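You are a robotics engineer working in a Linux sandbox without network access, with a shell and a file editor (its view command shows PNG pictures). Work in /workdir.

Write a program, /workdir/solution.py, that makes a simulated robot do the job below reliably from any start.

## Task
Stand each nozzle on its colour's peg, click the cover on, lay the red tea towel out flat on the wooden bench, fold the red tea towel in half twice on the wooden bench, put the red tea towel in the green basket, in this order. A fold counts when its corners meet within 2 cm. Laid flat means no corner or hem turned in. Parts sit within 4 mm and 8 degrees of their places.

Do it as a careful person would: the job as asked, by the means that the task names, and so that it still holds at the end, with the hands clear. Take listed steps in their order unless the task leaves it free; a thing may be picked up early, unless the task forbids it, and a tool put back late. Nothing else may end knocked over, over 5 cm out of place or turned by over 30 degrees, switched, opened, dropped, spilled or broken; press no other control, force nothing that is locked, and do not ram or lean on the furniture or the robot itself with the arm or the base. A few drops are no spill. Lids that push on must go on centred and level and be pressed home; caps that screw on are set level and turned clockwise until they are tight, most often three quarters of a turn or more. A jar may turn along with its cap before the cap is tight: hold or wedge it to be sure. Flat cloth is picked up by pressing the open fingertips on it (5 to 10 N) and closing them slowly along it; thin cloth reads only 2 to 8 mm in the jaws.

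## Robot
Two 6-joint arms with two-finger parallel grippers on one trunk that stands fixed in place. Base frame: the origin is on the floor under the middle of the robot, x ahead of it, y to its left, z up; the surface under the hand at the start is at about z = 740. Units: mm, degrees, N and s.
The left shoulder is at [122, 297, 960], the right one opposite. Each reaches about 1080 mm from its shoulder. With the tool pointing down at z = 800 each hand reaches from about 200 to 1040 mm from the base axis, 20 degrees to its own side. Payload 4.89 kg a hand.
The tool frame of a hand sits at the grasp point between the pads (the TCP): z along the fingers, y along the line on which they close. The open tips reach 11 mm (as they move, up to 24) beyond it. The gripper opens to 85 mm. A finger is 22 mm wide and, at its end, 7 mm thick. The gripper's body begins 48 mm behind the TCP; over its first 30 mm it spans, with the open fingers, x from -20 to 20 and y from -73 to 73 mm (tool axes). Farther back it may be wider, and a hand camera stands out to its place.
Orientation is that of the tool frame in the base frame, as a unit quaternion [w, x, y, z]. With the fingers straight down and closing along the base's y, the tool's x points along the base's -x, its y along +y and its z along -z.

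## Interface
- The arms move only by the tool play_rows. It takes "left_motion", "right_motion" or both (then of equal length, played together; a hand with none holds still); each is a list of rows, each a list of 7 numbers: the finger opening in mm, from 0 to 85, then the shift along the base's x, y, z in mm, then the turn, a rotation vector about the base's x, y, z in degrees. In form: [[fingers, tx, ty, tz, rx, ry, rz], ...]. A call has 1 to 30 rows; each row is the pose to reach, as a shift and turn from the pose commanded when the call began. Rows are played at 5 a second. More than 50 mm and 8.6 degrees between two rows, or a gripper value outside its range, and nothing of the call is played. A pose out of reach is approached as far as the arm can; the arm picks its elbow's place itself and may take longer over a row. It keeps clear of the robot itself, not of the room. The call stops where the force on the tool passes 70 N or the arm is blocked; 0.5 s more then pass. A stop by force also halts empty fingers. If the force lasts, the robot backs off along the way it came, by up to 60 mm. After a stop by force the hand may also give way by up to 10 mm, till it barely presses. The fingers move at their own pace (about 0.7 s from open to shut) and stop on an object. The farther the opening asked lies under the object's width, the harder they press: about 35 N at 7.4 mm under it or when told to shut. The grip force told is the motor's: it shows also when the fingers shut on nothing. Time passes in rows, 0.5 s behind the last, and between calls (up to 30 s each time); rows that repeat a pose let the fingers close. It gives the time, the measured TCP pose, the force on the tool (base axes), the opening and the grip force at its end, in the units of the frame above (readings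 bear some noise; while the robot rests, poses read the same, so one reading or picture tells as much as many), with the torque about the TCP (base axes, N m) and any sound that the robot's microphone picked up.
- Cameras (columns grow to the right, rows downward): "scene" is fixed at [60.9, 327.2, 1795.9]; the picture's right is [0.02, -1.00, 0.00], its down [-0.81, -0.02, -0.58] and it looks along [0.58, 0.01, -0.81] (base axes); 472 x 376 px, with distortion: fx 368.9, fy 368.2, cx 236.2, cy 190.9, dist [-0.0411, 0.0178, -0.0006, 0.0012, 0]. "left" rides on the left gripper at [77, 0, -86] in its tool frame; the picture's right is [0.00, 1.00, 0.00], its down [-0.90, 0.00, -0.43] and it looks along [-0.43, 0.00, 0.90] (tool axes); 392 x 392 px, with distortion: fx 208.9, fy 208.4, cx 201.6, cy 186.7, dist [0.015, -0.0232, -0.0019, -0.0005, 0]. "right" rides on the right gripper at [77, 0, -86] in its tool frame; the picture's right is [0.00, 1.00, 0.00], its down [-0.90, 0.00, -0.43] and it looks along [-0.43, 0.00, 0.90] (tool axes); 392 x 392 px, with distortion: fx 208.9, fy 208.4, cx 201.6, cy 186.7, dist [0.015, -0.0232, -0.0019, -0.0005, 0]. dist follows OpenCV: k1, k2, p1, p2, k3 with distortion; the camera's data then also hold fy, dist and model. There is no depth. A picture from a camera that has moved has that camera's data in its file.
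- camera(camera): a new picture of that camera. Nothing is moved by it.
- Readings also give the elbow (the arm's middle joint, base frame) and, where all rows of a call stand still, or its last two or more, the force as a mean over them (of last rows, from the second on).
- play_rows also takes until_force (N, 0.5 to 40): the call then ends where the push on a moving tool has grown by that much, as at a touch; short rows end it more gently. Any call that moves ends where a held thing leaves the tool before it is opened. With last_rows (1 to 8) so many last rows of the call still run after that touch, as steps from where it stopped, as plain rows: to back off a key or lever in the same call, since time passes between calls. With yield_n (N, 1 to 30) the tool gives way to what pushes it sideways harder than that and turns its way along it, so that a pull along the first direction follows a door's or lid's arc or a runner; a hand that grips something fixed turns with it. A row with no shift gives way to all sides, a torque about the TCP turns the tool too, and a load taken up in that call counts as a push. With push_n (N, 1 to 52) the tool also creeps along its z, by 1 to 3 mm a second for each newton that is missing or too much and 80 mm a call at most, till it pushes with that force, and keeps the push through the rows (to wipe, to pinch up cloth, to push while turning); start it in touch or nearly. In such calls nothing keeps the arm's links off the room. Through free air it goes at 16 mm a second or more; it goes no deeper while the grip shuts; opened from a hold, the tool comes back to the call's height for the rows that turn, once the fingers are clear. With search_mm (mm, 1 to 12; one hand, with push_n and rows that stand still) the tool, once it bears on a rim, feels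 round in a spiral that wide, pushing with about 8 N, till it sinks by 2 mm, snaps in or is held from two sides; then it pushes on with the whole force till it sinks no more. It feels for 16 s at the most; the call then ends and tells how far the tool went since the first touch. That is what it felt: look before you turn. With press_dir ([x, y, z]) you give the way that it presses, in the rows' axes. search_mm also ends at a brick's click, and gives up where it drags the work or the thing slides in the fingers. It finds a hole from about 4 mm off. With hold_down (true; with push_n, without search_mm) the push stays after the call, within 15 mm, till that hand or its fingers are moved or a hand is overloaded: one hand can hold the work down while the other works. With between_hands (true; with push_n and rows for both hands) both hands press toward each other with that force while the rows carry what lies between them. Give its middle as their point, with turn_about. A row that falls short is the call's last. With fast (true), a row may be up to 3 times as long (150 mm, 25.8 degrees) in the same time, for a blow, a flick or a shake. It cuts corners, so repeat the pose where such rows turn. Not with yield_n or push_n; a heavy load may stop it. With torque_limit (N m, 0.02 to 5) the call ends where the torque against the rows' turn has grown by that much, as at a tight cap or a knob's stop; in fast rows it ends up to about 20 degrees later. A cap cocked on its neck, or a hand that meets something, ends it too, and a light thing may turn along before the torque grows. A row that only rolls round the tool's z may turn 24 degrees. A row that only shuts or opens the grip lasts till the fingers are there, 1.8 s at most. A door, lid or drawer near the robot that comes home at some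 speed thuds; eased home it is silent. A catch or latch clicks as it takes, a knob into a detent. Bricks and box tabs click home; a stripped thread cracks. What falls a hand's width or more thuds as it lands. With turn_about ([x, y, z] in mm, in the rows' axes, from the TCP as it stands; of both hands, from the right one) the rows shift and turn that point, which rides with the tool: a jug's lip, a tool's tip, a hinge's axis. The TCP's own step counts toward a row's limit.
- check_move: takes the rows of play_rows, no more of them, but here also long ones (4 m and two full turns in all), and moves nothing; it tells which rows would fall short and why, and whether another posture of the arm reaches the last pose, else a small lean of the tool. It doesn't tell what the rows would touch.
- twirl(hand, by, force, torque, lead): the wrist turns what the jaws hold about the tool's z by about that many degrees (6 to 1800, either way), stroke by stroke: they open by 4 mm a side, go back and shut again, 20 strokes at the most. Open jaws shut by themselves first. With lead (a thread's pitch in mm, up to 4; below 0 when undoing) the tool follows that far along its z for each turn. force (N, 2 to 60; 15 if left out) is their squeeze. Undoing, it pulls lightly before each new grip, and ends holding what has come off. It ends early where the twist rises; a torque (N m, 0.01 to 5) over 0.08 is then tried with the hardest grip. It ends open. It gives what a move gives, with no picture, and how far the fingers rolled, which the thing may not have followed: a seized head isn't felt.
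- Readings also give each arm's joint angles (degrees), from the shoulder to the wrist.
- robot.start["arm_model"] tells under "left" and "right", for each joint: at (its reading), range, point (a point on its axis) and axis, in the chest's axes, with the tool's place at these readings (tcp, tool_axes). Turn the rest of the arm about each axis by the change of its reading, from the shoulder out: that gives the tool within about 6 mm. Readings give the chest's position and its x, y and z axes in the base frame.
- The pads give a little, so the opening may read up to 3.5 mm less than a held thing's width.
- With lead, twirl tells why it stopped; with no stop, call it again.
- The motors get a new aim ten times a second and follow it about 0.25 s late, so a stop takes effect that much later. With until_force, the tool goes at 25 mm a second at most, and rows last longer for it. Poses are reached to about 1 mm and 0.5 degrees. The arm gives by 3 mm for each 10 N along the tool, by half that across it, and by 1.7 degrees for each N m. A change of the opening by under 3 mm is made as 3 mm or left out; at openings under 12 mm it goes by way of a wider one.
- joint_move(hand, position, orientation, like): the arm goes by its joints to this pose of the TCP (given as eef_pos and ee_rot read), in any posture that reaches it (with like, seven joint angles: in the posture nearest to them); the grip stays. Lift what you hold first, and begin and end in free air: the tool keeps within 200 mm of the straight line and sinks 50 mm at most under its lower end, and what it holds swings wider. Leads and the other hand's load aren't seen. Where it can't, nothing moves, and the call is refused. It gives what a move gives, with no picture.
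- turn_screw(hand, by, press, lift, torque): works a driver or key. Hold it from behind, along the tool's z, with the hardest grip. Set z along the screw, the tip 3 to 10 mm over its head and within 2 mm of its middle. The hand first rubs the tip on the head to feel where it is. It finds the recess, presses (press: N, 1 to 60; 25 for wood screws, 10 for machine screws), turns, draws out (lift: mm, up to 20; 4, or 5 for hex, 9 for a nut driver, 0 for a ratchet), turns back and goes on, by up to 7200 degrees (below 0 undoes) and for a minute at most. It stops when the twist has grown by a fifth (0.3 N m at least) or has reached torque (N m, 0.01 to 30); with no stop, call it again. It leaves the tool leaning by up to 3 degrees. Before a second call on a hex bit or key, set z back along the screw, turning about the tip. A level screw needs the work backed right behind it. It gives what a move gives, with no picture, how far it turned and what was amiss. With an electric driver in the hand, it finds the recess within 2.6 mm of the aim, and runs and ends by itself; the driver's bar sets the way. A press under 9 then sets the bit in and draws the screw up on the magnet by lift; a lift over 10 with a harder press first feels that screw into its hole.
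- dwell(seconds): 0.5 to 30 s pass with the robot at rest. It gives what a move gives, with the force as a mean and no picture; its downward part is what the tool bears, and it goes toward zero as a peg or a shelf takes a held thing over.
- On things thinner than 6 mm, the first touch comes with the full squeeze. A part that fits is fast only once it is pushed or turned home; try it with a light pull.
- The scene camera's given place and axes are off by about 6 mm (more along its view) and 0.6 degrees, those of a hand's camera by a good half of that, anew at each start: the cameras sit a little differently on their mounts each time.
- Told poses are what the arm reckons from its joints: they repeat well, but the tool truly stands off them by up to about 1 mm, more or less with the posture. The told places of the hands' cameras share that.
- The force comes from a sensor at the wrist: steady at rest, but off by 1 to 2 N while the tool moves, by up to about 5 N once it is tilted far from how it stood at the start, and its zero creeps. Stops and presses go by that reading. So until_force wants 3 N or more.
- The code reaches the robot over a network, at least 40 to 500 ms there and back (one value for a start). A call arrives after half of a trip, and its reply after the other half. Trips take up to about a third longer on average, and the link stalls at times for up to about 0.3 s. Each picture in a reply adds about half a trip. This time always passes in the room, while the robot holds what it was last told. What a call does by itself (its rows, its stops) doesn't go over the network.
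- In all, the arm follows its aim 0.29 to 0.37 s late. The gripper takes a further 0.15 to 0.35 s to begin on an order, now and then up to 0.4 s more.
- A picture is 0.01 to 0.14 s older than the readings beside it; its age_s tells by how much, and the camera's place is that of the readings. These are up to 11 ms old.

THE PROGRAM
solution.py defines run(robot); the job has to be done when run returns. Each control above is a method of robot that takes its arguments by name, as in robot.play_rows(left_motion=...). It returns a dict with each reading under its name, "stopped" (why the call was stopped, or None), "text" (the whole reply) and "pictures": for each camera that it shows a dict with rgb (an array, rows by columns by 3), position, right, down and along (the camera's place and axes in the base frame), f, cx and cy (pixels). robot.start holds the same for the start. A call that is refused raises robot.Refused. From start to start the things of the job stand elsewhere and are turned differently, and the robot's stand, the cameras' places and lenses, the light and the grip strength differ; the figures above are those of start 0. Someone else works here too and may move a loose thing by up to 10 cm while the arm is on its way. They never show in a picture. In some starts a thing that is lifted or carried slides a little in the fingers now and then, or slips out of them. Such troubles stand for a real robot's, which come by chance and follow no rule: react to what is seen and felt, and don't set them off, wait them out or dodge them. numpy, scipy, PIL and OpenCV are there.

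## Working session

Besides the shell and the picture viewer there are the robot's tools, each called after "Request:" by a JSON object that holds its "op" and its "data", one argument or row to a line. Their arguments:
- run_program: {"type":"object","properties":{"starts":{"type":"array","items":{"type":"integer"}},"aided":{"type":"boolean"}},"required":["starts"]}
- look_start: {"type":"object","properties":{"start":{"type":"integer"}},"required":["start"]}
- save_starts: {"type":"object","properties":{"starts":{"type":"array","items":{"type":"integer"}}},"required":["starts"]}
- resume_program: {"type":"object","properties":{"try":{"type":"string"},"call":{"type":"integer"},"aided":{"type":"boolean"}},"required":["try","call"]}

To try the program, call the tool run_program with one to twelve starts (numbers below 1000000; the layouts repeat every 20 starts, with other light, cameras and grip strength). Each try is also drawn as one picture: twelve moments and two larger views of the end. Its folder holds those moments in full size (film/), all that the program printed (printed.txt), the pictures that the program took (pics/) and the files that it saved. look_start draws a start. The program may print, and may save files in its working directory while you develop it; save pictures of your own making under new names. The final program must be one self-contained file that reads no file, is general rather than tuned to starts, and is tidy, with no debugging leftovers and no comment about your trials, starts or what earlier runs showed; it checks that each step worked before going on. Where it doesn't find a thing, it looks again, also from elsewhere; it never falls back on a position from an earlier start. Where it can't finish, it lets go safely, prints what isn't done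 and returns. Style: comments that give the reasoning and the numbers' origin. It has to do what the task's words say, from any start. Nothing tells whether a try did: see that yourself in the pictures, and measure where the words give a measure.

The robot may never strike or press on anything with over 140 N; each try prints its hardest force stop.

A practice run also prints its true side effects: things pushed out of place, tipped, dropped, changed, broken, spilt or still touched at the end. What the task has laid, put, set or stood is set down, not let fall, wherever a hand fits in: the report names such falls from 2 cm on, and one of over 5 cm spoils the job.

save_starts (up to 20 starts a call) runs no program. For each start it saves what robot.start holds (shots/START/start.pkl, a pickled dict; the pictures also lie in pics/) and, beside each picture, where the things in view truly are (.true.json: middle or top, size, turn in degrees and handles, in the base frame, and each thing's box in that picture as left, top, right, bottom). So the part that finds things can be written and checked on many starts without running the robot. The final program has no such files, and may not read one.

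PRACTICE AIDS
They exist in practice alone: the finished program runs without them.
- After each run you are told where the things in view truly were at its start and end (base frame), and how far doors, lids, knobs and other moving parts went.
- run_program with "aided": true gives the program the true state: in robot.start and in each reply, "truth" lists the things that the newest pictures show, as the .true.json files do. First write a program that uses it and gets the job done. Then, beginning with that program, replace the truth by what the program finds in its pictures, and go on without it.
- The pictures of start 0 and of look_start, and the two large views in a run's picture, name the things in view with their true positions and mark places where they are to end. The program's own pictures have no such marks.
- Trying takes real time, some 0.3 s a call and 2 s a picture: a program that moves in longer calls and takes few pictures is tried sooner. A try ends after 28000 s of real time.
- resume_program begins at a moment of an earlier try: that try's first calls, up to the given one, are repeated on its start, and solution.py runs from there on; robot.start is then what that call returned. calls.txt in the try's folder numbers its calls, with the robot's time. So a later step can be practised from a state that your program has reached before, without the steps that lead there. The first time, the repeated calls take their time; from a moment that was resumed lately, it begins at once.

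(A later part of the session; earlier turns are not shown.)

```bash
cd /workdir && cat src/p3_towel.py
```

```text
# ----------------------------------------------------------------------------------------- handling the towel

OVERHANG = 19.0       # a hem this far over the bench's edge only sags; from 28 mm on it hangs down
PINCH_GAP = 40.0
TIP_ROOM = 2.0        # kept between the fingertips and the edge
LEVEL = 15.0          # pitch of a hand that takes a hem from the front
CLOTH_GAP = 0.8       # empty jaws read 0, one layer from 1.2 mm
DOUBLE_GAP = 2.0      # a hem reads about 1.6 mm, and two on each other 2.4
TRAY_ROOM = 30.0      # kept free between towel and tray, since the first fold pushes the towel that far


class Bench:
    """The arm at work on the free stretch of bench between the tray and the basket.  Places are in the zone's axes."""

    def __init__(self, arm, case):
        self.arm = arm
        self.zone = self.find_edge(case.centre)
        self.case = self.zone.to_local(case.centre)
        self.basket_shift = 0.0       # how far the hand has slid the basket along the edge

    # Looking

    def find_edge(self, case):
        """Find the towel, and from it the bench's edge and the tray's side.  Returns axes with their origin there."""
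        arm = self.arm
        for place in sorted(search_places(arm), key=lambda xy: -distance(xy, arm.axis)):
            try:
                towel = Towel(self.plan_from(Zone.seen_from(place, arm.outward(place))))
                centre = towel.zone.to_base(towel.centre)
                # The edge lies somewhere between the robot and the towel.
                zones = [Zone.seen_from(centre - back * unit(centre - arm.axis), arm.outward(centre)) for back in (170, 260)]
                plans = [Plan(self.plan_from(zone).view, zones[0]) for zone in zones]
                point, inward = front_edge(plans, centre, case, arm.axis)
                zone = Zone(point, inward)
                zone = Zone(zone.to_base([zone.to_local(case)[0] + 235, 0]), inward)
                plan = self.plan_from(zone)
                zone = Zone(*refine_edge(plan, zone.origin, inward))
                return Zone(zone.origin, zone.inward, tray_side(plan, plan.zone.to_local(case)))
            except Failed:
                continue
        raise Failed("the towel and the bench's edge were not found")

    def plan_from(self, zone):
        view = self.arm.look_down_on(zone.to_base(zone.LOOKOUT), OVERVIEW, zone.along, gap=85, height=OVERVIEW)
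        return Plan(view, zone)

    def towel(self):
        view = self.arm.look_down_on(self.zone.to_base(Zone.LOOKOUT), OVERVIEW, self.zone.along, 85, CLEAR + 60)
        return Towel(Plan(view, self.zone))

    def basket(self):
        """The basket lies beyond the arm's reach with the fingers down, so the camera is tipped toward it."""
        for stand in ([50, 210], [90, 130], [20, 290]):
            self.arm.travel(at(self.zone.to_base(stand), OVERVIEW), downward(self.zone.along, 22), CLEAR + 60, gap=85)
            try:
                return Basket(self.arm.look(), self.zone)
            except Failed:
                continue
        raise Failed("the basket was not found")

    def make_room(self):
        """Slide the basket aside if the flat towel needs the room, and centre the axes on the towel's place."""
        basket = self.basket()
        middle = self.zone.tray + TRAY_ROOM + WIDTH / 2
        for _ in range(3):
            push = middle + WIDTH / 2 + 12 - basket.near
            trace("room", self.zone.tray, basket.near, push)
            if push < 5:
                break
            basket = self.shift_basket(basket, push)
        self.zone = Zone(self.zone.to_base([middle, 0]), self.zone.inward, self.zone.tray - middle)
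        self.case -= [middle, 0]

    def shift_basket(self, basket, by):
        """Slide the empty basket along the edge with the fingertips pressed on its floor.  Returns it as it then stands."""
        spot = basket.centre - 55 * basket.crosswise - 30 * basket.lengthwise
        self.slide(spot, spot + [by, 0], basket.crosswise, force=10, height=14)
        moved = self.basket()
        self.basket_shift += moved.centre[0] - basket.centre[0]
        return moved

    def push_basket(self, basket, by):
        """Push the basket away from outside, with both open fingers against its near wall."""
        wall = basket.centre - BASKET_SIZE[0] / 2 * basket.crosswise
        axes = downward(*self.upright([wall + [by, 0]], basket.crosswise))
        self.arm.travel(*self.touching(wall - [25, 0], 15, axes, 85), CLEAR + 20, 85)
        self.arm.move(self.touching(wall + [by - 5, 0], 15, axes, 85), step=5, until_force=15)
        self.arm.go((self.arm.commanded - 60 * axes[:, 2], None), rest=0)
        self.basket_shift += self.basket().centre[0] - basket.centre[0]

    # Working from above

    def upright(self, spots, facing):
        """Heading and lean for a hand that faces this way of the zone (or the opposite) and reaches all the spots."""
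        arm, places = self.arm, self.zone.to_base(spots)
        farthest = places[np.argmax(distance(places, arm.axis))]
        yaw, outward = arm.easy_yaw(farthest, heading(facing @ self.zone.axes)), arm.outward(farthest)
        # The arm reaches 900 mm with the fingers down, and some 100 mm more with them leaning outward.
        lean = np.interp(distance(farthest, arm.axis), [880, 925, 970, 1010], [0, 12, 24, 35])
        if lean:
            # Both tips touch only if the hand leans along its own heading, which must then be near the arm's.
            off = np.clip(yaw - outward, lean - 60, 60 - lean)
            return outward + off, min(lean / np.cos(np.radians(off)), 38)
        # The camera hangs barely higher than the cover's knob.
        cameras = places - CAMERA_AHEAD * direction(yaw)
        if distance(self.zone.to_local(cameras), self.case).min() < 60:
            yaw = outward + np.clip(wrap(yaw + 180 - outward), -150, 150)
        return yaw, 0.0

    def touching(self, spot, height, axes, gap=0.0):
        """The pose in which the lowest edge of the fingertips (22 mm wide) is this high over the spot."""
        tips = at(self.zone.to_base(spot), BENCH + height + 11 * abs(axes[2, 0]))
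        return tips - tip_reach(gap) * axes[:, 2], axes

    def press(self, rows, force):
        """Play rows while pressing down.  What the sensor reads in free air, most of all with a leaning hand, is added."""
        self.arm.play(rows, push_n=float(force + np.clip(self.arm.force[2], -2, 5)), press_dir=[0, 0, -1])

    def slide(self, spot, goal, facing, turn=0.0, gap=85.0, force=5, height=7):
        """Press the fingertips on a spot and slide it to the goal; the cloth holds to them and slips on the wood.

        `turn` counts from the zone's first axis toward its second.
        """
        arm, spot, goal = self.arm, np.asarray(spot, float), np.asarray(goal, float)
        yaw, lean = self.upright([spot, goal], facing)
        if abs(turn) > 90:
            yaw = arm.outward(self.zone.to_base(spot)) + wrap(yaw - turn / 2 - arm.outward(self.zone.to_base(spot)), 180) + turn / 2
        arm.travel(*self.touching(spot, height, downward(yaw, lean), gap), CLEAR + 20, gap)
        count = int(np.clip(max(distance(spot, goal) / 10, abs(turn) / 7) + 1, 2, 26))
        shares = [0] * 3 + list(np.linspace(0, 1, count + 1))
        rows = [(gap, *self.touching(spot + (goal - spot) * share, height, downward(yaw - turn * share, lean), gap))
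                for share in shares]
        self.press(rows, force)
        trace("slide", spot, goal, turn, lean, arm.reply["stopped"], arm.force, arm.position - rows[-1][1])
        arm.go((arm.commanded + 45 * UP, None), rest=0)

    def spot_toward(self, towel, way, gap, facing):
        """The spot farthest along `way` at which both fingertips land on the towel, on the bench and off the case."""
        spots = self.zone.points(towel.plan.cloth)[::3]
        tips = spots[:, None] + np.outer([-1, 1], left_of(facing)) * (gap / 2 + 4)
        good = (towel.inside(tips).min(axis=1) > 6) & (towel.inside(spots) > 11) & (tips[..., 1].min(axis=1) > 12)
        good &= (distance(spots, self.case) > 115) & (distance(self.zone.to_base(spots), self.arm.axis) < 1010)
        if not good.any():
            raise Failed("the towel lies out of reach")
        return spots[good][np.argmax(spots[good] @ way)]

    def pull(self, spot, goal, facing, lift=15):
        """Pinch the cloth up at a spot and draw it low over the bench to the goal.  Returns whether it came along."""
        arm = self.arm
        axes = downward(*self.upright([spot], facing))
        arm.travel(*self.touching(spot, 8, axes, PINCH_GAP), CLEAR + 20, PINCH_GAP)
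        gaps = [PINCH_GAP] * 4 + list(np.arange(PINCH_GAP - 7, 4, -7)) + [0] * 3
        self.press([(gap, arm.commanded, axes) for gap in gaps], 7)
        arm.go(self.touching(spot, lift, axes), rest=0)
        held = arm.gap > CLOTH_GAP
        if held:
            axes = downward(*self.upright([goal], direction(self.zone.along - (heading(axes[:, 1]) - 90))))
            held = arm.go(self.touching(goal, lift, axes), self.touching(goal, 5, axes), step=25, rest=0)
        trace("pull", spot, goal, held, arm.gap)
        here, axes = arm.commanded, arm.axes
        arm.play([(PINCH_GAP - 8, here + rise * UP, axes) for rise in (0, 0, 0, 0, 15, 40, 80)])
        return held

    def draw_side(self, start, goal):
        """Slide the side that runs anticlockwise from one corner to the next onto a new place, leading the rest."""
        def spot(ends):
            return ends.mean(axis=0) + 45 * left_of(unit(ends[1] - ends[0]))
        turn = wrap(heading(goal[1] - goal[0]) - heading(start[1] - start[0]))
        self.slide(spot(start), spot(goal), left_of(unit(start[1] - start[0])), np.clip(turn, -30, 30))

    def draw_in(self, towel, middle):
        """Bring a towel wholly onto the bench, led by its rear hem, since cloth cannot be pushed far."""
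        for _ in range(3):
            if towel.corners[:2, 1].min() > 0:
                break
            half = distance(*towel.corners[2:]) / 2
            rear = towel.corners[2:, 1].mean() - towel.corners[:2, 1].min() + 22
            self.draw_side(towel.corners[2:], np.array([[middle + half, rear], [middle - half, rear]]))
            towel = self.towel()
        return towel

    # Working from the front

    def tips(self, spot, height, pitch, yaw=0.0, skew=0.0, roll=0.0):
        """The pose with the shut fingertips this high over a spot, pointing inward and `pitch` degrees down."""
        axes = sideways(self.zone.inward + yaw, pitch, skew, roll)
        return at(self.zone.to_base(spot), BENCH + height) - tip_reach(0) * axes[:, 2], axes

    def steep(self, spot, height, yaw):
        """The same with the fingers as near upright as the arm's reach allows."""
        poses = [self.tips(spot, height, pitch, yaw) for pitch in range(90, 59, -3)]
        return next((pose for pose in poses if self.arm.reaches(*pose)), poses[-1])

    def way_to_front(self, along, roll=0.0):
        """From above to a level hand in front of the bench; the wrist rolls on the way."""
        return [self.tips((along, -60), 200, 90), self.tips((along, -60), 140, 55, roll=roll / 2),
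                self.tips((along, -70), 60, LEVEL, roll=roll)]

    def easy_skew(self, along, skew):
        """The skew nearest to the wanted one at which the wrist keeps 15 mm to spare from the robot's body."""
        for skew in np.arange(skew, -20, -4):
            if self.arm.can_go(*self.way_to_front(along), *[self.tips((along - 15, b), 0, LEVEL, 0, skew) for b in (-60, 10)]):
                break
        return skew

    def take_hem(self, along, skew=0.0, roll=0.0, scoop=False):
        """Take the overhanging hem by its faces, with the fingertips just off the edge.

        Returns where the tips are.  If they shut on nothing the hand goes back up and None is returned.
        """
        arm, spot = self.arm, np.array([along, -TIP_ROOM - 11 * abs(np.sin(np.radians(skew)))])
        arm.go(*self.way_to_front(along, roll), gap=60, rest=0)
        arm.go(*[self.tips(spot - [0, back], 0, LEVEL, 0, skew, roll) for back in (65, 0)], step=20)
        if scoop:
            # The lower finger first lifts the droop out of the hem, or its corner would snap downward in the grip.
            rows = [(45, 0), (40, 0), (40, 0)] + [(40, rise) for rise in (6, 12, 18, 24, 24)]
            rows += [(gap, 8 + max(gap / 2 - 4, 0)) for gap in (34, 28, 22, 16, 10, 0, 0, 0)]
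        else:
            rows = [(gap, 0) for gap in (45, 30, 20, 10, 0, 0, 0)]
        arm.play([(gap, *self.tips(spot, height, LEVEL, 0, skew, roll)) for gap, height in rows])
        trace("hem", along, arm.gap, arm.force)
        if arm.gap > (DOUBLE_GAP if scoop else CLOTH_GAP):
            return spot
        self.let_go(40, roll)
        return None

    def let_go(self, gap=14.0, roll=0.0):
        """Open a little, draw the fingers straight back off the hem and return to the upright hand."""
        arm = self.arm
        arm.grip(gap)
        back = arm.commanded - 50 * unit(arm.axes[:, 2] * [1, 1, 0]) + 3 * UP
        arm.go((back, None), step=15, rest=0)
        arm.go(*self.way_to_front(self.zone.to_local(back)[0], roll)[::-1], rest=0)


# ----------------------------------------------------------------------------------------------- laying it flat

FLAT = [0, LENGTH / 2 + 12] + CORNERS * [WIDTH / 2, LENGTH / 2]      # where the corners are to lie


def worst_corner(towel):
    """How far a corner lies from that of the whole rectangle."""
    whole = towel.centre + CORNERS * [WIDTH / 2, LENGTH / 2] @ np.array([towel.crosswise, towel.lengthwise])
    return distance(towel.corners, whole).max()


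def missing(towel):
    """By how much the shortest hem falls short.  Even a narrow hem that is rolled under takes 10 mm off its neighbour."""
    return (np.tile([WIDTH, LENGTH], 2) - distance(towel.corners, np.roll(towel.corners, -1, axis=0))).max()


def is_flat(towel):
    trace("flat?", towel.share * 100, worst_corner(towel), missing(towel))
    return towel.share > 0.975 and worst_corner(towel) < 15 and missing(towel) < 7 and towel.corners[:, 1].min() > -3


def spread(bench, towel, overhangs):
    """Pull each corner outward.  The front ones go over the edge, where what is tucked under falls open."""
    for index, signs in enumerate(CORNERS):
        goal = FLAT[index] - 19 * signs - [0, overhangs[index] + 31 if index < 2 else 32]
        way = unit(signs)
        if index < 2:
            # A pinch can miss, so it is tried with the fingers closing along the diagonal and along each hem.
            for facing in (way, np.array([0.0, 1.0]), np.array([1.0, 0.0])):
                spot = bench.spot_toward(towel, way, PINCH_GAP, facing)
                # Even if all of the towel follows, 150 mm of it stay on the bench, so that it cannot slip off.
                held = bench.pull(spot, [goal[0], max(goal[1], spot[1] + 150 - towel.corners[2:, 1].min())], facing)
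                towel = bench.towel()
                if held:
                    break
        elif distance(*towel.corners[2:]) < WIDTH - 10:
            bench.slide(bench.spot_toward(towel, way, 0, way), goal, direction(60), gap=0)
            towel = bench.towel()
    return towel


def smooth(bench, towel):
    """Draw out the side that lags most behind its place.  Sliding frees the wrinkles that friction holds."""
    sides = [[index, (index + 1) % 4] for index in range(4)]
    lags = [(towel.corners[side] - FLAT[side]).mean(axis=0) @ left_of(unit(FLAT[side[1]] - FLAT[side[0]]))
            for side in sides]
    side = sides[np.argmax(lags)]
    trace("lags", np.array(lags))
    bench.draw_side(towel.corners[side], FLAT[side] - 6 * left_of(unit(FLAT[side[1]] - FLAT[side[0]])))
    return bench.towel()


def lay_flat(bench):
    """Pull the corners out and smooth the towel, until the whole rectangle shows."""
    towel = bench.towel()
    for attempt in range(5):
        if attempt or towel.share < 0.9:
            towel = spread(bench, towel, (70, 70) if attempt else (25, 65))
        for count in range(7):
            if is_flat(towel):
                return towel
            # Sliding does not bring out a corner that is turned in; another round over the edge does.
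            on_bench = towel.outline[:, 1].min() > 0
            if on_bench and (towel.share < 0.7 or count > 1 and worst_corner(towel) > 24):
                break
            towel = smooth(bench, towel)
    raise Failed("the towel could not be laid flat")
```

```bash
cd /workdir && cat src/p4_fold.py
```

```text
# ------------------------------------------------------------------------------------------------------ folding
#
# One hand cannot hold a whole hem straight, but it can hold half of one.  So the front hem is doubled first; hung from
# there the towel falls into its first fold, and the same hold then carries that end over for the second.

HOLD = 49.0       # a doubled hem is held this far from its corners: farther and they splay, nearer and the crease flops
STRIP, PACK = np.array([WIDTH / 2, LENGTH]), np.array([WIDTH / 2, LENGTH / 2])


def fold_path(start, goal, top, end):
    """Spots, heights and shares of the way for carrying an edge over: up a quarter ellipse and straight down.

    A rounder descent would peel up too much cloth, and the slack would spring forward when it is let go.
    """
    shares = np.linspace(0, 1, 13)[1:]
    ahead = np.where(shares < 0.5, (1 - np.cos(np.pi * shares)) / 2, shares)
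    heights = np.where(shares < 0.5, top * np.sin(np.pi * shares), np.interp(shares, [0.5, 1], [top, end]))
    return list(zip(start + np.outer(ahead, goal - start), heights, shares))


def hanging_tilt(size, hold=HOLD):
    """Cloth held off its middle hangs with its centre under the fingers, turned by this angle."""
    return heading([size[1] / 2 - OVERHANG, size[0] / 2 - hold])


def front_corners(towel):
    """The flat towel's front corners, told from its sides and rear hem, since they sag where they overhang."""
    sides = [towel.side(sign, 40, 160) for sign in (-1, 1)]
    fronts = towel.corners[:1:-1, 1] - (LENGTH + 1) * towel.lengthwise[1]
    return np.array([foot + inward * front / inward[1] for (foot, inward), front in zip(sides, fronts)])


def far_corner_out(bench, towel):
    """Slide the towel until its far front corner stands out over the edge.  Returns the front corners.

    The near corner stays on the edge, since turning the other one over will drag it some 8 mm out.
    """
    for _ in range(7):
        front, rear = front_corners(towel), towel.corners[2:]
        slant, lag = 10 - (front[0, 1] - front[1, 1]), front[1, 1] + 17
        trace("front", front.ravel())
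        if abs(slant) > 5:
            shift = np.array([slant, max(6, 4 - lag)])
            bench.draw_side(rear, rear + shift + np.outer([-1, 1], [0, slant / 2]))
        elif lag < -2.5:
            bench.draw_side(rear, rear + [0, 8 - lag])
        elif lag > 2.5:
            bench.draw_side(front, front - [0, lag + 2])
        else:
            break
        towel = bench.towel()
    return front_corners(towel)


def corner_seen(bench, view, sign):
    """The near (-1) or far (1) front corner in a view from the front.

    Seen 60 degrees from above, an overhanging hem seems to stand out as far as it would if it did not droop.
    """
    outline = Towel(Plan(view, bench.zone, depth=50), least=0.01).outline
    outline = outline[outline[:, 1] < 14]
    if len(outline) < 30:
        raise Failed("the towel's hem was not found")
    tip = outline[np.argmax(outline @ [sign, -1.5])]
    offsets = (outline - tip) * [-sign, 1]
    side = outline[(abs(offsets[:, 0]) < 7) & (abs(offsets[:, 1] - 9) < 5), 0]
    hem = outline[(abs(offsets[:, 0] - 13) < 8) & (abs(offsets[:, 1]) < 8), 1]
    return np.array([np.median(side) if len(side) else tip[0], np.median(hem) if len(hem) else tip[1]])


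def turn_corner_over(bench, front, last_try):
    """Take the far front corner and turn it over, like a page, onto the near one.  Returns whether it lies there."""
    arm, tips = bench.arm, bench.tips
    view = arm.look_down_on(bench.zone.to_base(front[1] - [40, 80]), BENCH + 75, bench.zone.along, 60, CLEAR + 60)
    far = corner_seen(bench, view, 1)
    trace("far", far, front[1])
    far[1] = (far[1] + 2 * front[1, 1]) / 3
    arm.go((arm.commanded + 90 * UP, None), rest=0)
    skew = bench.easy_skew(front[0, 0], 8)
    # The fingers cover the very corner, for what stands out beside them would curl back.
    start = bench.take_hem(far[0] - 9, roll=-180)
    if start is None:
        return False
    rel(bench, 'far')
    # The top hem had better end behind the lower one than ahead of it, for the edge will sweep out only that slack.
    # Skew swings the corner inward round the fingertips.
    mirrored = (start - far) * [-1, 1] + [-3, 3.5 - 0.3 * skew]
    # The turn drags the near corner some 20 mm ahead of it and 5 mm outward, so the hand stops short and looks.
    arch = [tips(spot, height, np.interp(share, [0.7, 1], [LEVEL, 45]), skew * share, roll=-180 * (1 - share))
            for spot, height, share in fold_path(start, front[0] + mirrored + [2, 2], 105, 35)]
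    held = arm.go(*arch, step=25, rest=2)
    before = corner_seen(bench, arm.look(), -1)
    trace("hover", before, before - front[0] - 2)
    held &= arm.go(tips(before + mirrored, 33, 45, skew), step=10, rest=2)
    corner = corner_seen(bench, arm.look(), -1)
    trace("chase", corner - before)
    if held and distance(corner, before) > 10 and not last_try:
        # A towel that slides along with the hand cannot be caught up with, so the corner is turned back.
        arm.go(*arch[::-1], tips(start + [0, 20], 14, LEVEL, roll=-180), step=25)
        bench.let_go(16, roll=-180)
        return False
    goal = corner + mirrored
    held &= arm.go(tips(goal, 15, 20, skew), step=10)
    trace("turned", skew, mirrored, corner, held, arm.gap)
    snap('turned'); spread_now(bench.zone, 'held')
    # The fingers leave in line with the taut long side; straight back, they would drag the top layer round with them.
    arm.grip(14)
    arm.go(tips(goal - [15, 16], 16, 20, skew - 4), step=8, rest=0)
    bench.let_go(14)
    return held


def doubled_hem(bench, least):
    """Slide the half-turned towel until its hem stands out by `least` to 27 mm.  Returns the hold and its direction.

    The front corners droop, so they are told from the near side and the rear hem, which still lie flat.
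    """
    for count in range(5):
        towel = bench.towel()
        foot, inward = towel.side(-1, 90, 370)
        sideward = -left_of(inward)
        across, reach = (towel.outline - foot) @ sideward, (towel.outline - foot) @ inward
        rear = foot + inward * (np.median(reach[(abs(across - 40) < 25) & (reach > 300)]) - 1.5)
        hold = rear - LENGTH * inward + (across[reach < 40].min() + 1 + HOLD) * sideward
        lag = hold[1] + (least + 26) / 2
        trace("cone", rear, inward * 57.3, hold, across[reach < 40].min())
        if count == 4 or least < -hold[1] < 27:
            break
        if lag > 0:
            spot = hold + 50 * inward + 10 * sideward
            bench.slide(spot, spot - (lag + 3) * inward, sideward, gap=50)
        else:
            spot = rear - 70 * inward + 60 * sideward
            bench.slide(spot, spot + (2 - lag) * inward, sideward, gap=50)
    # The side is bowed a little, so it leans 3 degrees when the hem is square.
    return hold, direction(heading(inward) + 3)


def hang_and_draw_in(bench, start, skew, askew, end):
    """Let the towel hang from the doubled hem, then draw it in over the edge, which sweeps both layers straight."""
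    tips, lane, tilt = bench.tips, end[0], hanging_tilt(STRIP)
    # The hand stays flatter than the rising cloth, or the upper corner would be pulled back over the fingers.
    lift = [tips(start + [0, 8], 30, LEVEL, 0, skew), tips(start + [0, 33], 100, LEVEL, 0, askew)]
    lift += [tips((lane, inward), height, pitch, 0, askew)
             for inward, height, pitch in [(60, 280, 30), (40, LENGTH + 24, 55), (-50, LENGTH + 24, 90)]]
    draw = [tips((lane, inward), 40, 90, 0, askew) for inward in (-50, 20)]
    draw += [bench.steep((lane, inward), height, tilt) for inward, height in [(100, 30), (end[1] - 30, 30), (end[1], 12)]]
    held = bench.arm.go(*lift, step=25, rest=3)
    rel(bench, 'hang')
    held = held and bench.arm.go(*draw, step=20, rest=5)
    rel(bench, 'drawn')
    return held


def carry_over(bench, start, depth):
    """Carry the strip's held end in an arch onto its free end, which the camera measures from the top."""
    arm, tilt = bench.arm, hanging_tilt(STRIP)
    goal = start - (LENGTH - 2 * depth) * direction(90 - tilt)
    rise = fold_path(start, goal, 165, 0)[:6]
    held = arm.go(*[bench.steep(spot, 12 + height, tilt) for spot, height, _ in rise], step=25, rest=2)
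    strip = Towel(Plan(arm.look(), bench.zone))
    foot, inward = strip.side(-1, 45, 150)
    lying = strip.outline[strip.outline[:, 1] < 100]
    across, reach = (lying - foot) @ -left_of(inward), (lying - foot) @ inward
    width, end = np.median(across[across > 100]), np.median(reach[(abs(across - HOLD) < 25) & (reach < 80)])
    trace("free end", foot, inward * 57.3, width, end)
    # The top layers creep some 7 mm inward when they are let go, and 5 mm more when the towel is laid in the basket.
    goal = foot + inward * (end + depth - 12) - left_of(inward) * (width / 2 - 71 + HOLD)
    fall = fold_path(start, goal + 15 * inward, 177, 22)[6:] + [(goal, 17, 1)]
    held &= arm.go(*[bench.tips(spot, height, np.interp(share, [0.5, 0.95], [90, 25]), 90 - heading(inward))
                     for spot, height, share in fall], step=25, rest=2)
    trace("goal", goal); rel(bench, 'down')
    bench.let_go(12)
    return held


def fold_once_through(bench, towel):
    """Make both folds in the flat towel."""
    for attempt in range(5):
        if turn_corner_over(bench, far_corner_out(bench, bench.draw_in(towel, 0)), attempt == 4):
            break
        towel = lay_flat(bench)
    else:
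        raise Failed("the towel's corner could not be turned over")
    # If the fingers get only one layer, the hem is brought farther out.
    for least in (15, 21, 22):
        hold, inward = doubled_hem(bench, least)
        along, square = hold[0] - hold[1] * inward[0], 90 - heading(inward)
        skew = bench.easy_skew(along, square)
        start = bench.take_hem(along, skew, scoop=True)
        if start is not None:
            break
    else:
        raise Failed("the doubled hem could not be taken")
    rel(bench, 'held')
    depth = start[1] - hold[1]
    trace("hem skew", skew, square, depth)
    end = np.array([bench.zone.tray + 125, LENGTH - depth + 5])
    if not (hang_and_draw_in(bench, start, skew, skew - square, end) and carry_over(bench, end, depth)):
        raise Failed("the towel slipped out while it was being folded")


def is_folded(pack):
    """A corner that misses the others by 20 mm makes the outline about 12 mm longer or 8 mm wider."""
    trace("pack", pack.length, pack.width); spread_now(pack.zone, 'folded')
    return abs(pack.length - 222) < 12 and abs(pack.width - 149) < 8


def fold_twice(bench, towel):
    fold_once_through(bench, towel)
    return is_folded(bench.towel())
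```

```bash
cd /workdir && cat src/p5_basket.py src/p6_run.py dev/hook.py dev/final.py dev/mk.sh dev/t5.py
```

```text
# ------------------------------------------------------------------------------------------------------- basket

GRIP = 30.0       # the folded towel is held this near its corners, so that they cannot part
SKEW = 30.0       # and with the fingers turned toward its middle, which also spares the arm's reach
TILT = hanging_tilt(PACK, GRIP)


def way_down(bench, centre, lengthwise, skew):
    """Poses that lay the hanging towel down round `centre`, far end first.

    At the end the hand is steep enough for its body to clear the basket's rim.
    """
    yaw = 90 - heading(lengthwise) + TILT
    return [bench.tips(centre + ahead * direction(90 - yaw), height, pitch, yaw, skew - TILT) for ahead, height, pitch in
            [(80, 300, 20), (100, 250, 20), (90, 210, 20), (50, 165, 25), (-65, 62, 50), (-100, 29, 55)]]


def way_into(bench, basket, skew, shift=0.0):
    """The way down into the basket, or None if it is out of reach.  The floor has 29 mm to spare round the towel."""
    centre = basket.centre + [shift, 0] - 14 * basket.crosswise - 8 * basket.lengthwise
    poses = way_down(bench, centre, basket.lengthwise, skew)
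    return poses if all(bench.arm.reaches(*pose) for pose in poses) else None


def fetch_basket(bench):
    """Slide the basket back to its place, or as little nearer as the arm needs."""
    basket = bench.basket()
    for _ in range(3):
        back = 10 - bench.basket_shift if bench.basket_shift > 25 else 0
        shift = next((by for by in back - np.arange(0, 150, 5) if way_into(bench, basket, SKEW - 3, by)), None)
        trace("fetch", bench.basket_shift, shift)
        if shift is None:
            break
        if shift == 0:
            return basket
        # Another 5 mm cover the error of the next look.
        basket = bench.shift_basket(basket, shift - 5)
    raise Failed("the basket could not be brought within reach")


def open_end_out(bench, basket):
    """Slide the folded towel until its open end stands out over the edge.  Returns the place to hold and its direction."""
    pack = bench.towel()
    # The robot's body leaves more room for a skewed hand farther along the edge.
    here, last = pack.corners[0, 0] + GRIP, basket.near - 19 - PACK[0] + GRIP
    along = next((along for along in np.arange(here, last, 20) if bench.easy_skew(along - 5, SKEW) == SKEW), last)
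    if along > here + 15:
        spot = pack.centre + 25 * pack.crosswise
        bench.slide(spot, spot + [along - here, 0], pack.crosswise, 90 - heading(pack.lengthwise))
        pack = bench.towel()
    length = None
    for count in range(4):
        foot, inward = pack.side(-1, 20, 150)
        sideward = -left_of(inward)
        across, reach = (pack.outline - foot) @ sideward, (pack.outline - foot) @ inward
        # The end droops once it overhangs, so from then on it is told from the fold at the rear.
        rear = np.median(reach[(abs(across - 50) < 25) & (reach > 120)])
        length = length or rear - np.percentile(reach[(abs(across - 35) < 20) & (reach < reach.min() + 40)], 30)
        hold = foot + inward * (rear - length) + GRIP * sideward
        trace("open end", hold, inward * 57.3, length)
        if count == 3 or hold[1] < 1 - OVERHANG:
            break
        spot = hold + 55 * inward + 45 * sideward
        bench.slide(spot, spot - [0, hold[1] + OVERHANG + 3], inward, 90 - heading(inward))
        pack = bench.towel()
    return hold, inward


def carry_to_basket(bench, basket):
    """Take the folded towel by its corners and lay it in the basket, or back on the bench if that has been moved away."""
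    arm, tips = bench.arm, bench.tips
    hold, inward = open_end_out(bench, basket)
    square = 90 - heading(inward)
    skew = bench.easy_skew(hold[0], SKEW + square)
    start = bench.take_hem(hold[0], skew)
    if start is None:
        return
    rel(bench, 'held')
    # The wrist is nearly straight here and its joints swing fast, so the hand leaves the edge slowly and unturned.
    held = arm.go(tips(start, 14, LEVEL, 0, skew), tips(start + [0, 12], 45, LEVEL, 0, skew), step=10, rest=0)
    skew -= square
    lift = [tips(start + ahead * direction(90 - square - TILT), height, pitch, square + TILT, skew - TILT)
            for ahead, height, pitch in [(45, 110, 20), (110, 210, 30), (150, 300, 30)]]
    # From here the camera sees the basket on both sides of the hanging towel.
    lookouts = [tips(basket.centre - [back, 0], 300, 70, 0, skew - TILT) for back in (165, 200, 235, 270)]
    if not (held and arm.go(*lift, next((pose for pose in lookouts if arm.reaches(*pose)), lookouts[-1]), step=20, rest=3)):
        return
    try:
        poses = way_into(bench, Basket(arm.look(), bench.zone), skew)
    except Failed:
        poses = None
    trace("carry", skew, square, poses is not None)
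    poses = poses or way_down(bench, np.array([bench.zone.tray + 110, 135]), direction(90), skew)
    if arm.go(poses[0], step=20, rest=5):
        arm.go(*poses[1:], step=15)
    rel(bench, 'down')
    arm.grip(16)
    back = arm.commanded - 45 * arm.axes[:, 2]
    arm.go((back, None), (back + 120 * UP, None), step=15, rest=0)


def pat(bench, spot):
    """Press lightly on the folded towel's corners: one that was laid down bent would prop up those above it."""
    arm, axes = bench.arm, downward(*bench.upright([spot], direction(90)))
    arm.travel(*bench.touching(spot, 45, axes), CLEAR + 20, 0)
    arm.move(bench.touching(spot, 0, axes), step=4, rest=0, until_force=4)
    trace("pat", spot, arm.position - bench.touching(spot, 0, axes)[0], arm.force)
    arm.go((arm.commanded + 50 * UP, None), step=10, rest=0)


def put_in_basket(bench):
    for _ in range(3):
        carry_to_basket(bench, fetch_basket(bench))
        basket = bench.basket()
        towel = Towel(Plan(basket.view, bench.zone, BENCH + 12))
        spread_now(bench.zone, 'END', basket.centre)
        if basket.holds(towel.outline):
            pat(bench, towel.corners[0] + 12 * (towel.crosswise + towel.lengthwise))
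            spread_later(bench, 'END', basket.centre)
            return
        if basket.holds(towel.centre):
            raise Failed("the towel lies on the basket's rim")
    raise Failed("the towel could not be put in the basket")


def return_basket(bench):
    """Leave the basket within 35 mm of where it was found."""
    for _ in range(3):
        if bench.basket_shift > 35:
            bench.shift_basket(bench.basket(), -bench.basket_shift)
        elif bench.basket_shift < -35:
            bench.push_basket(bench.basket(), -bench.basket_shift)


# ------------------------------------------------------------------------------------------------------ the job

def leave(arm, bench):
    """Set down whatever the hand still holds, and lift it clear."""
    if arm.asked_gap < 30 and arm.gap > CLOTH_GAP:
        arm.go((arm.commanded + 25 * UP, None), step=10)
        if bench and bench.zone.to_local(arm.position)[1] < 60:
            # Let go in front of the bench, the towel would fall to the floor.
            height = max(arm.position[2] - BENCH, 150)
            arm.go((at(arm.position[:2], BENCH + height), None), bench.tips((0, 200), height, 45), step=20)
        arm.move((at(arm.position[:2], BENCH + 15), None), step=5, rest=0, until_force=4)
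        arm.grip(min(arm.gap + 14, 85))
        arm.go((arm.commanded - 40 * arm.axes[:, 2], None), step=15)
    arm.go((at(arm.position[:2], max(arm.position[2], CLEAR + 80)), None))


def run(robot):
    arm, bench = Arm(robot, "left"), None
    to_do = ["stand the nozzles on their pegs", "click the cover on", "lay the towel flat", "fold it twice",
             "put it in the basket"]
    try:
        park(Arm(robot, "right"))
        case, cover = stand_nozzles(arm)
        to_do.pop(0)
        case = click_cover(arm, case, cover)
        to_do.pop(0)
        bench = Bench(arm, case)
        bench.make_room()
        towel = lay_flat(bench)
        to_do.pop(0)
        if fold_twice(bench, towel):
            to_do.pop(0)
        put_in_basket(bench)
        to_do.pop()
    except (Failed, robot.Refused) as problem:
        print("Stopped:", problem)
        trace("FAILED", problem)
    for tidy_up in (lambda: leave(arm, bench), lambda: bench and return_basket(bench)):
        try:
            tidy_up()
        except (Failed, robot.Refused) as problem:
            print("Could not tidy up:", problem)
    print("Not done: " + "; ".join(to_do) if to_do else "Done.")
    trace("TODO", to_do)


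np.set_printoptions(precision=1, suppress=True, linewidth=200)
import os, sys, pickle
_ARM = []; _N = [0]; _T = {}; _B = {}
def trace(*a):
    def f(x):
        return ('%.2f' % x) if isinstance(x, float) else x
    print('[%.0f]' % (_ARM[0].reply['clock'] if _ARM else 0), *map(f, a), file=open('trace.txt', 'a'))
def start_no():
    return int(os.getcwd().split('start')[-1])
_init = Arm.__init__
def _init2(self, robot, hand):
    _init(self, robot, hand)
    if hand == 'left': _ARM[:] = [self]
Arm.__init__ = _init2
def _look2(self):
    rep = self.robot.camera(camera=self.hand)
    _T.clear(); _T.update({t['name']: t for t in rep.get('truth') or []}); _B.update(_T)
    return View(rep['pictures'][self.hand], self.mount)
Arm.look = _look2
def _dump(view, z, o, tag):
    cv2.imwrite('v%02d.jpg' % _N[0], o)
    pickle.dump(dict(picture=view.picture, mount=_ARM[0].mount, zone=(z.origin, z.inward, z.tray), truth=dict(_T), tag=tag), open('v%02d.pkl' % _N[0], 'wb'))
    _N[0] += 1
_tinit = Towel.__init__
def _tinit2(t, plan, **k):
    _tinit(t, plan, **k); z = plan.zone; tag = sys._getframe(2).f_code.co_name[:9]
    o = plan.rgb[:, :, ::-1].copy(); o[plan.cloth & (t.depth < 1.5)] = (0, 255, 0)
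    px = lambda q: (int(q[1] - z.FIRST[1]), int(q[0] - z.FIRST[0]))
    txt = '%s %.2f' % (tag, t.share); w = _T.get('red tea towel')
    if w:
        c = z.to_local(w['own_corners'])
        for i, q in enumerate(c):
            cv2.circle(o, px(q), 4, (255, 0, 0), -1); cv2.putText(o, str(i), px(q + [-6, 4]), 0, 0.9, (255, 0, 0), 2)
        txt += ' T%.2f z%d' % (w['lies_open'], w['top_z'] - 740)
        trace('TOWEL', _N[0], tag, c.round().astype(int).tolist(), [int(q[2] - 740) for q in w['own_corners']], w['lies_open'], int(w['top_z'] - 740), 'seen %.3f %.0f %.0f' % (t.share, t.length, t.width), t.corners.round().astype(int).tolist())
    else:
        trace('TOWEL', _N[0], tag, 'seen %.3f %.0f %.0f' % (t.share, t.length, t.width), t.corners.round().astype(int).tolist())
    o = o[80:620, 20:660].copy(); cv2.putText(o, txt, (28, 525), 0, 1.1, (0, 255, 255), 2)
    _dump(plan.view, z, o, tag)
Towel.__init__ = _tinit2
_binit = Basket.__init__
def _binit2(b, view, z):
    pickle.dump(dict(picture=view.picture, mount=_ARM[0].mount, zone=(z.origin, z.inward, z.tray), truth=dict(_T)), open('b%03d.pkl' % _ARM[0].reply['clock'], 'wb'))
    _binit(b, view, z); w = _T.get('towel basket'); be = _B.get('wooden bench')
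    trace('BASKET', b.centre, w and b.centre - z.to_local(w['top']), w and wrap(heading(b.lengthwise @ z.axes) - w['yaw'] - 90, 180), 'zone', be and (z.origin - be['top'][:2]) @ direction(np.array([45., -45.])).T, wrap(z.inward), z.tray)
Basket.__init__ = _binit2
def snap(tag, rgb=None):
    "a hand picture into the v series"
    v = _ARM[0].look(); o = cv2.resize(v.rgb[30:361, :, ::-1], (640, 540), interpolation=cv2.INTER_CUBIC)
    cv2.putText(o, tag, (28, 525), 0, 1.1, (0, 255, 255), 2); cv2.imwrite('v%02d.jpg' % _N[0], o)
    pickle.dump(dict(picture=v.picture, mount=_ARM[0].mount, truth=dict(_T), tag=tag), open('v%02d.pkl' % _N[0], 'wb')); _N[0] += 1
    return v
def scene_shot(zone, tag, local=(0, 200)):
    rep = _ARM[0].robot.camera(camera='scene'); p = rep['pictures']['scene']; T = {t['name']: t for t in rep.get('truth') or []}
    w = T.get('red tea towel')
    if w: trace('SCENE', tag, np.c_[zone.to_local(w['own_corners']), np.array(w['own_corners'])[:, 2] - 740].round().astype(int).tolist())
    v = View(p, np.zeros(6)); u, w = v.pixels(at(zone.to_base(local), 780)).astype(int)
    o = cv2.resize(p['rgb'][max(w - 72, 0):w + 72, max(u - 85, 0):u + 85, ::-1], (640, 540), interpolation=cv2.INTER_CUBIC)
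    cv2.putText(o, tag, (28, 525), 0, 1.1, (0, 255, 255), 2)
    cv2.imwrite('v%02d.jpg' % _N[0], o); _N[0] += 1
P = {}
def spread_now(z, tag, origin=0):
    w = _T.get('red tea towel')
    if not w: return
    c = np.array(w['own_corners'])
    trace('SPREAD', tag, '%.0f %.0f' % (distance(c[:, None, :2], c[:, :2]).max(), distance(c[:, None], c).max()), np.c_[z.to_local(c) - origin, c[:, 2] - 740].round().astype(int).tolist(), w['lies_open'], int(w['top_z'] - 740))
_move = Arm.move
def _move2(self, *w, **k):
    st = _move(self, *w, **k); goal = np.asarray(w[-1][0], float)
    if not k.get('until_force') and not k.get('push_n') and k.get('rest', 1) and (st or distance(self.position, goal) > 8):
        trace('SHORT', sys._getframe(2).f_code.co_name, st, self.position - goal, self.reply[self.hand + '_joint angles'], self.reply['text'][-200:].replace('\n', ' '))
    return st
Arm.move = _move2
def rel(bench, tag):
    "true corners from the fingertips, in the zone's axes"
    arm = bench.arm; T = {t['name']: t for c in ('left',) for t in arm.robot.camera(camera=c).get('truth') or []}
    w = T.get('red tea towel'); tip = arm.position + 24 * arm.axes[:, 2]
    if w:
        c = np.array(w['own_corners']) - tip; trace('REL', tag, np.c_[c[:, :2] @ bench.zone.axes.T, c[:, 2]].round().astype(int).tolist())


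def guarded(f):
    def g(robot):
        try: f(robot)
        except Exception:
            import traceback; trace('CRASH', traceback.format_exc()[-500:].replace('\n', ' | '))
    return g

def true_off(xy, name):
    return name in _T and np.array(_T[name]['centre'][:2]) - xy
def true_now(xy, *names):
    _ARM[0].look(); trace('TRUE', *[true_off(xy, n) for n in names])

def spread_later(bench, tag, origin):
    bench.basket(); spread_now(bench.zone, tag, origin)
"build the final solution.py: src without the practice-only statements; report unused names"
import ast,glob,re,sys
src=''.join(open(f).read() for f in sorted(glob.glob('/workdir/src/p*.py')))
DBG={'trace','rel','snap','spread_now','scene_shot','true_now'}
lines=src.split('\n'); drop=set(); tree=ast.parse(src); keep=set()
for n in ast.walk(tree):
    if isinstance(n,ast.Expr) and isinstance(n.value,ast.Call) and getattr(n.value.func,'id','') in DBG: drop|=set(range(n.lineno-1,n.end_lineno))
    elif isinstance(n,ast.stmt): keep.add(n.lineno-1)
assert not drop&keep,[lines[i] for i in drop&keep]
out='\n'.join(l for i,l in enumerate(lines) if i not in drop); tree=ast.parse(out)
assert not re.search(r'\bP\b[.\[]|truth|true_',out)
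names=[n for n in ast.walk(tree)]; loads={n.id for n in names if isinstance(n,ast.Name) and isinstance(n.ctx,ast.Load)}|{n.attr for n in names if isinstance(n,ast.Attribute) and isinstance(n.ctx,ast.Load)}
for n in names:
    if isinstance(n,(ast.FunctionDef,ast.ClassDef)) and n.name not in loads|{'run','__init__'}: print('unused def',n.name)
    if isinstance(n,ast.Attribute) and isinstance(n.ctx,ast.Store) and n.attr not in loads: print('unused attr',n.attr)
    if isinstance(n,ast.Name) and isinstance(n.ctx,ast.Store) and n.id not in loads|{'_'}: print('unused name',n.id)
    if isinstance(n,ast.FunctionDef):
        l={m.id for m in ast.walk(n) if isinstance(m,ast.Name) and isinstance(m.ctx,ast.Load)}
        for m in ast.walk(n):
            k=m.id if isinstance(m,ast.Name) and isinstance(m.ctx,ast.Store) else m.arg if isinstance(m,ast.arg) else None
            if k and k not in l|{'_','self'}: print('unused local',n.name,k)
print('long lines',[i+1 for i,l in enumerate(out.split('\n')) if len(l)>130], len(out.split('\n')),'lines')
open(sys.argv[1] if len(sys.argv)>1 else '/workdir/solution.py','w').write(out)
cd /workdir; cat src/p*.py dev/hook.py ${1:+dev/$1.py} > solution.py; python3 -m py_compile solution.py
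run = guarded(run)
```

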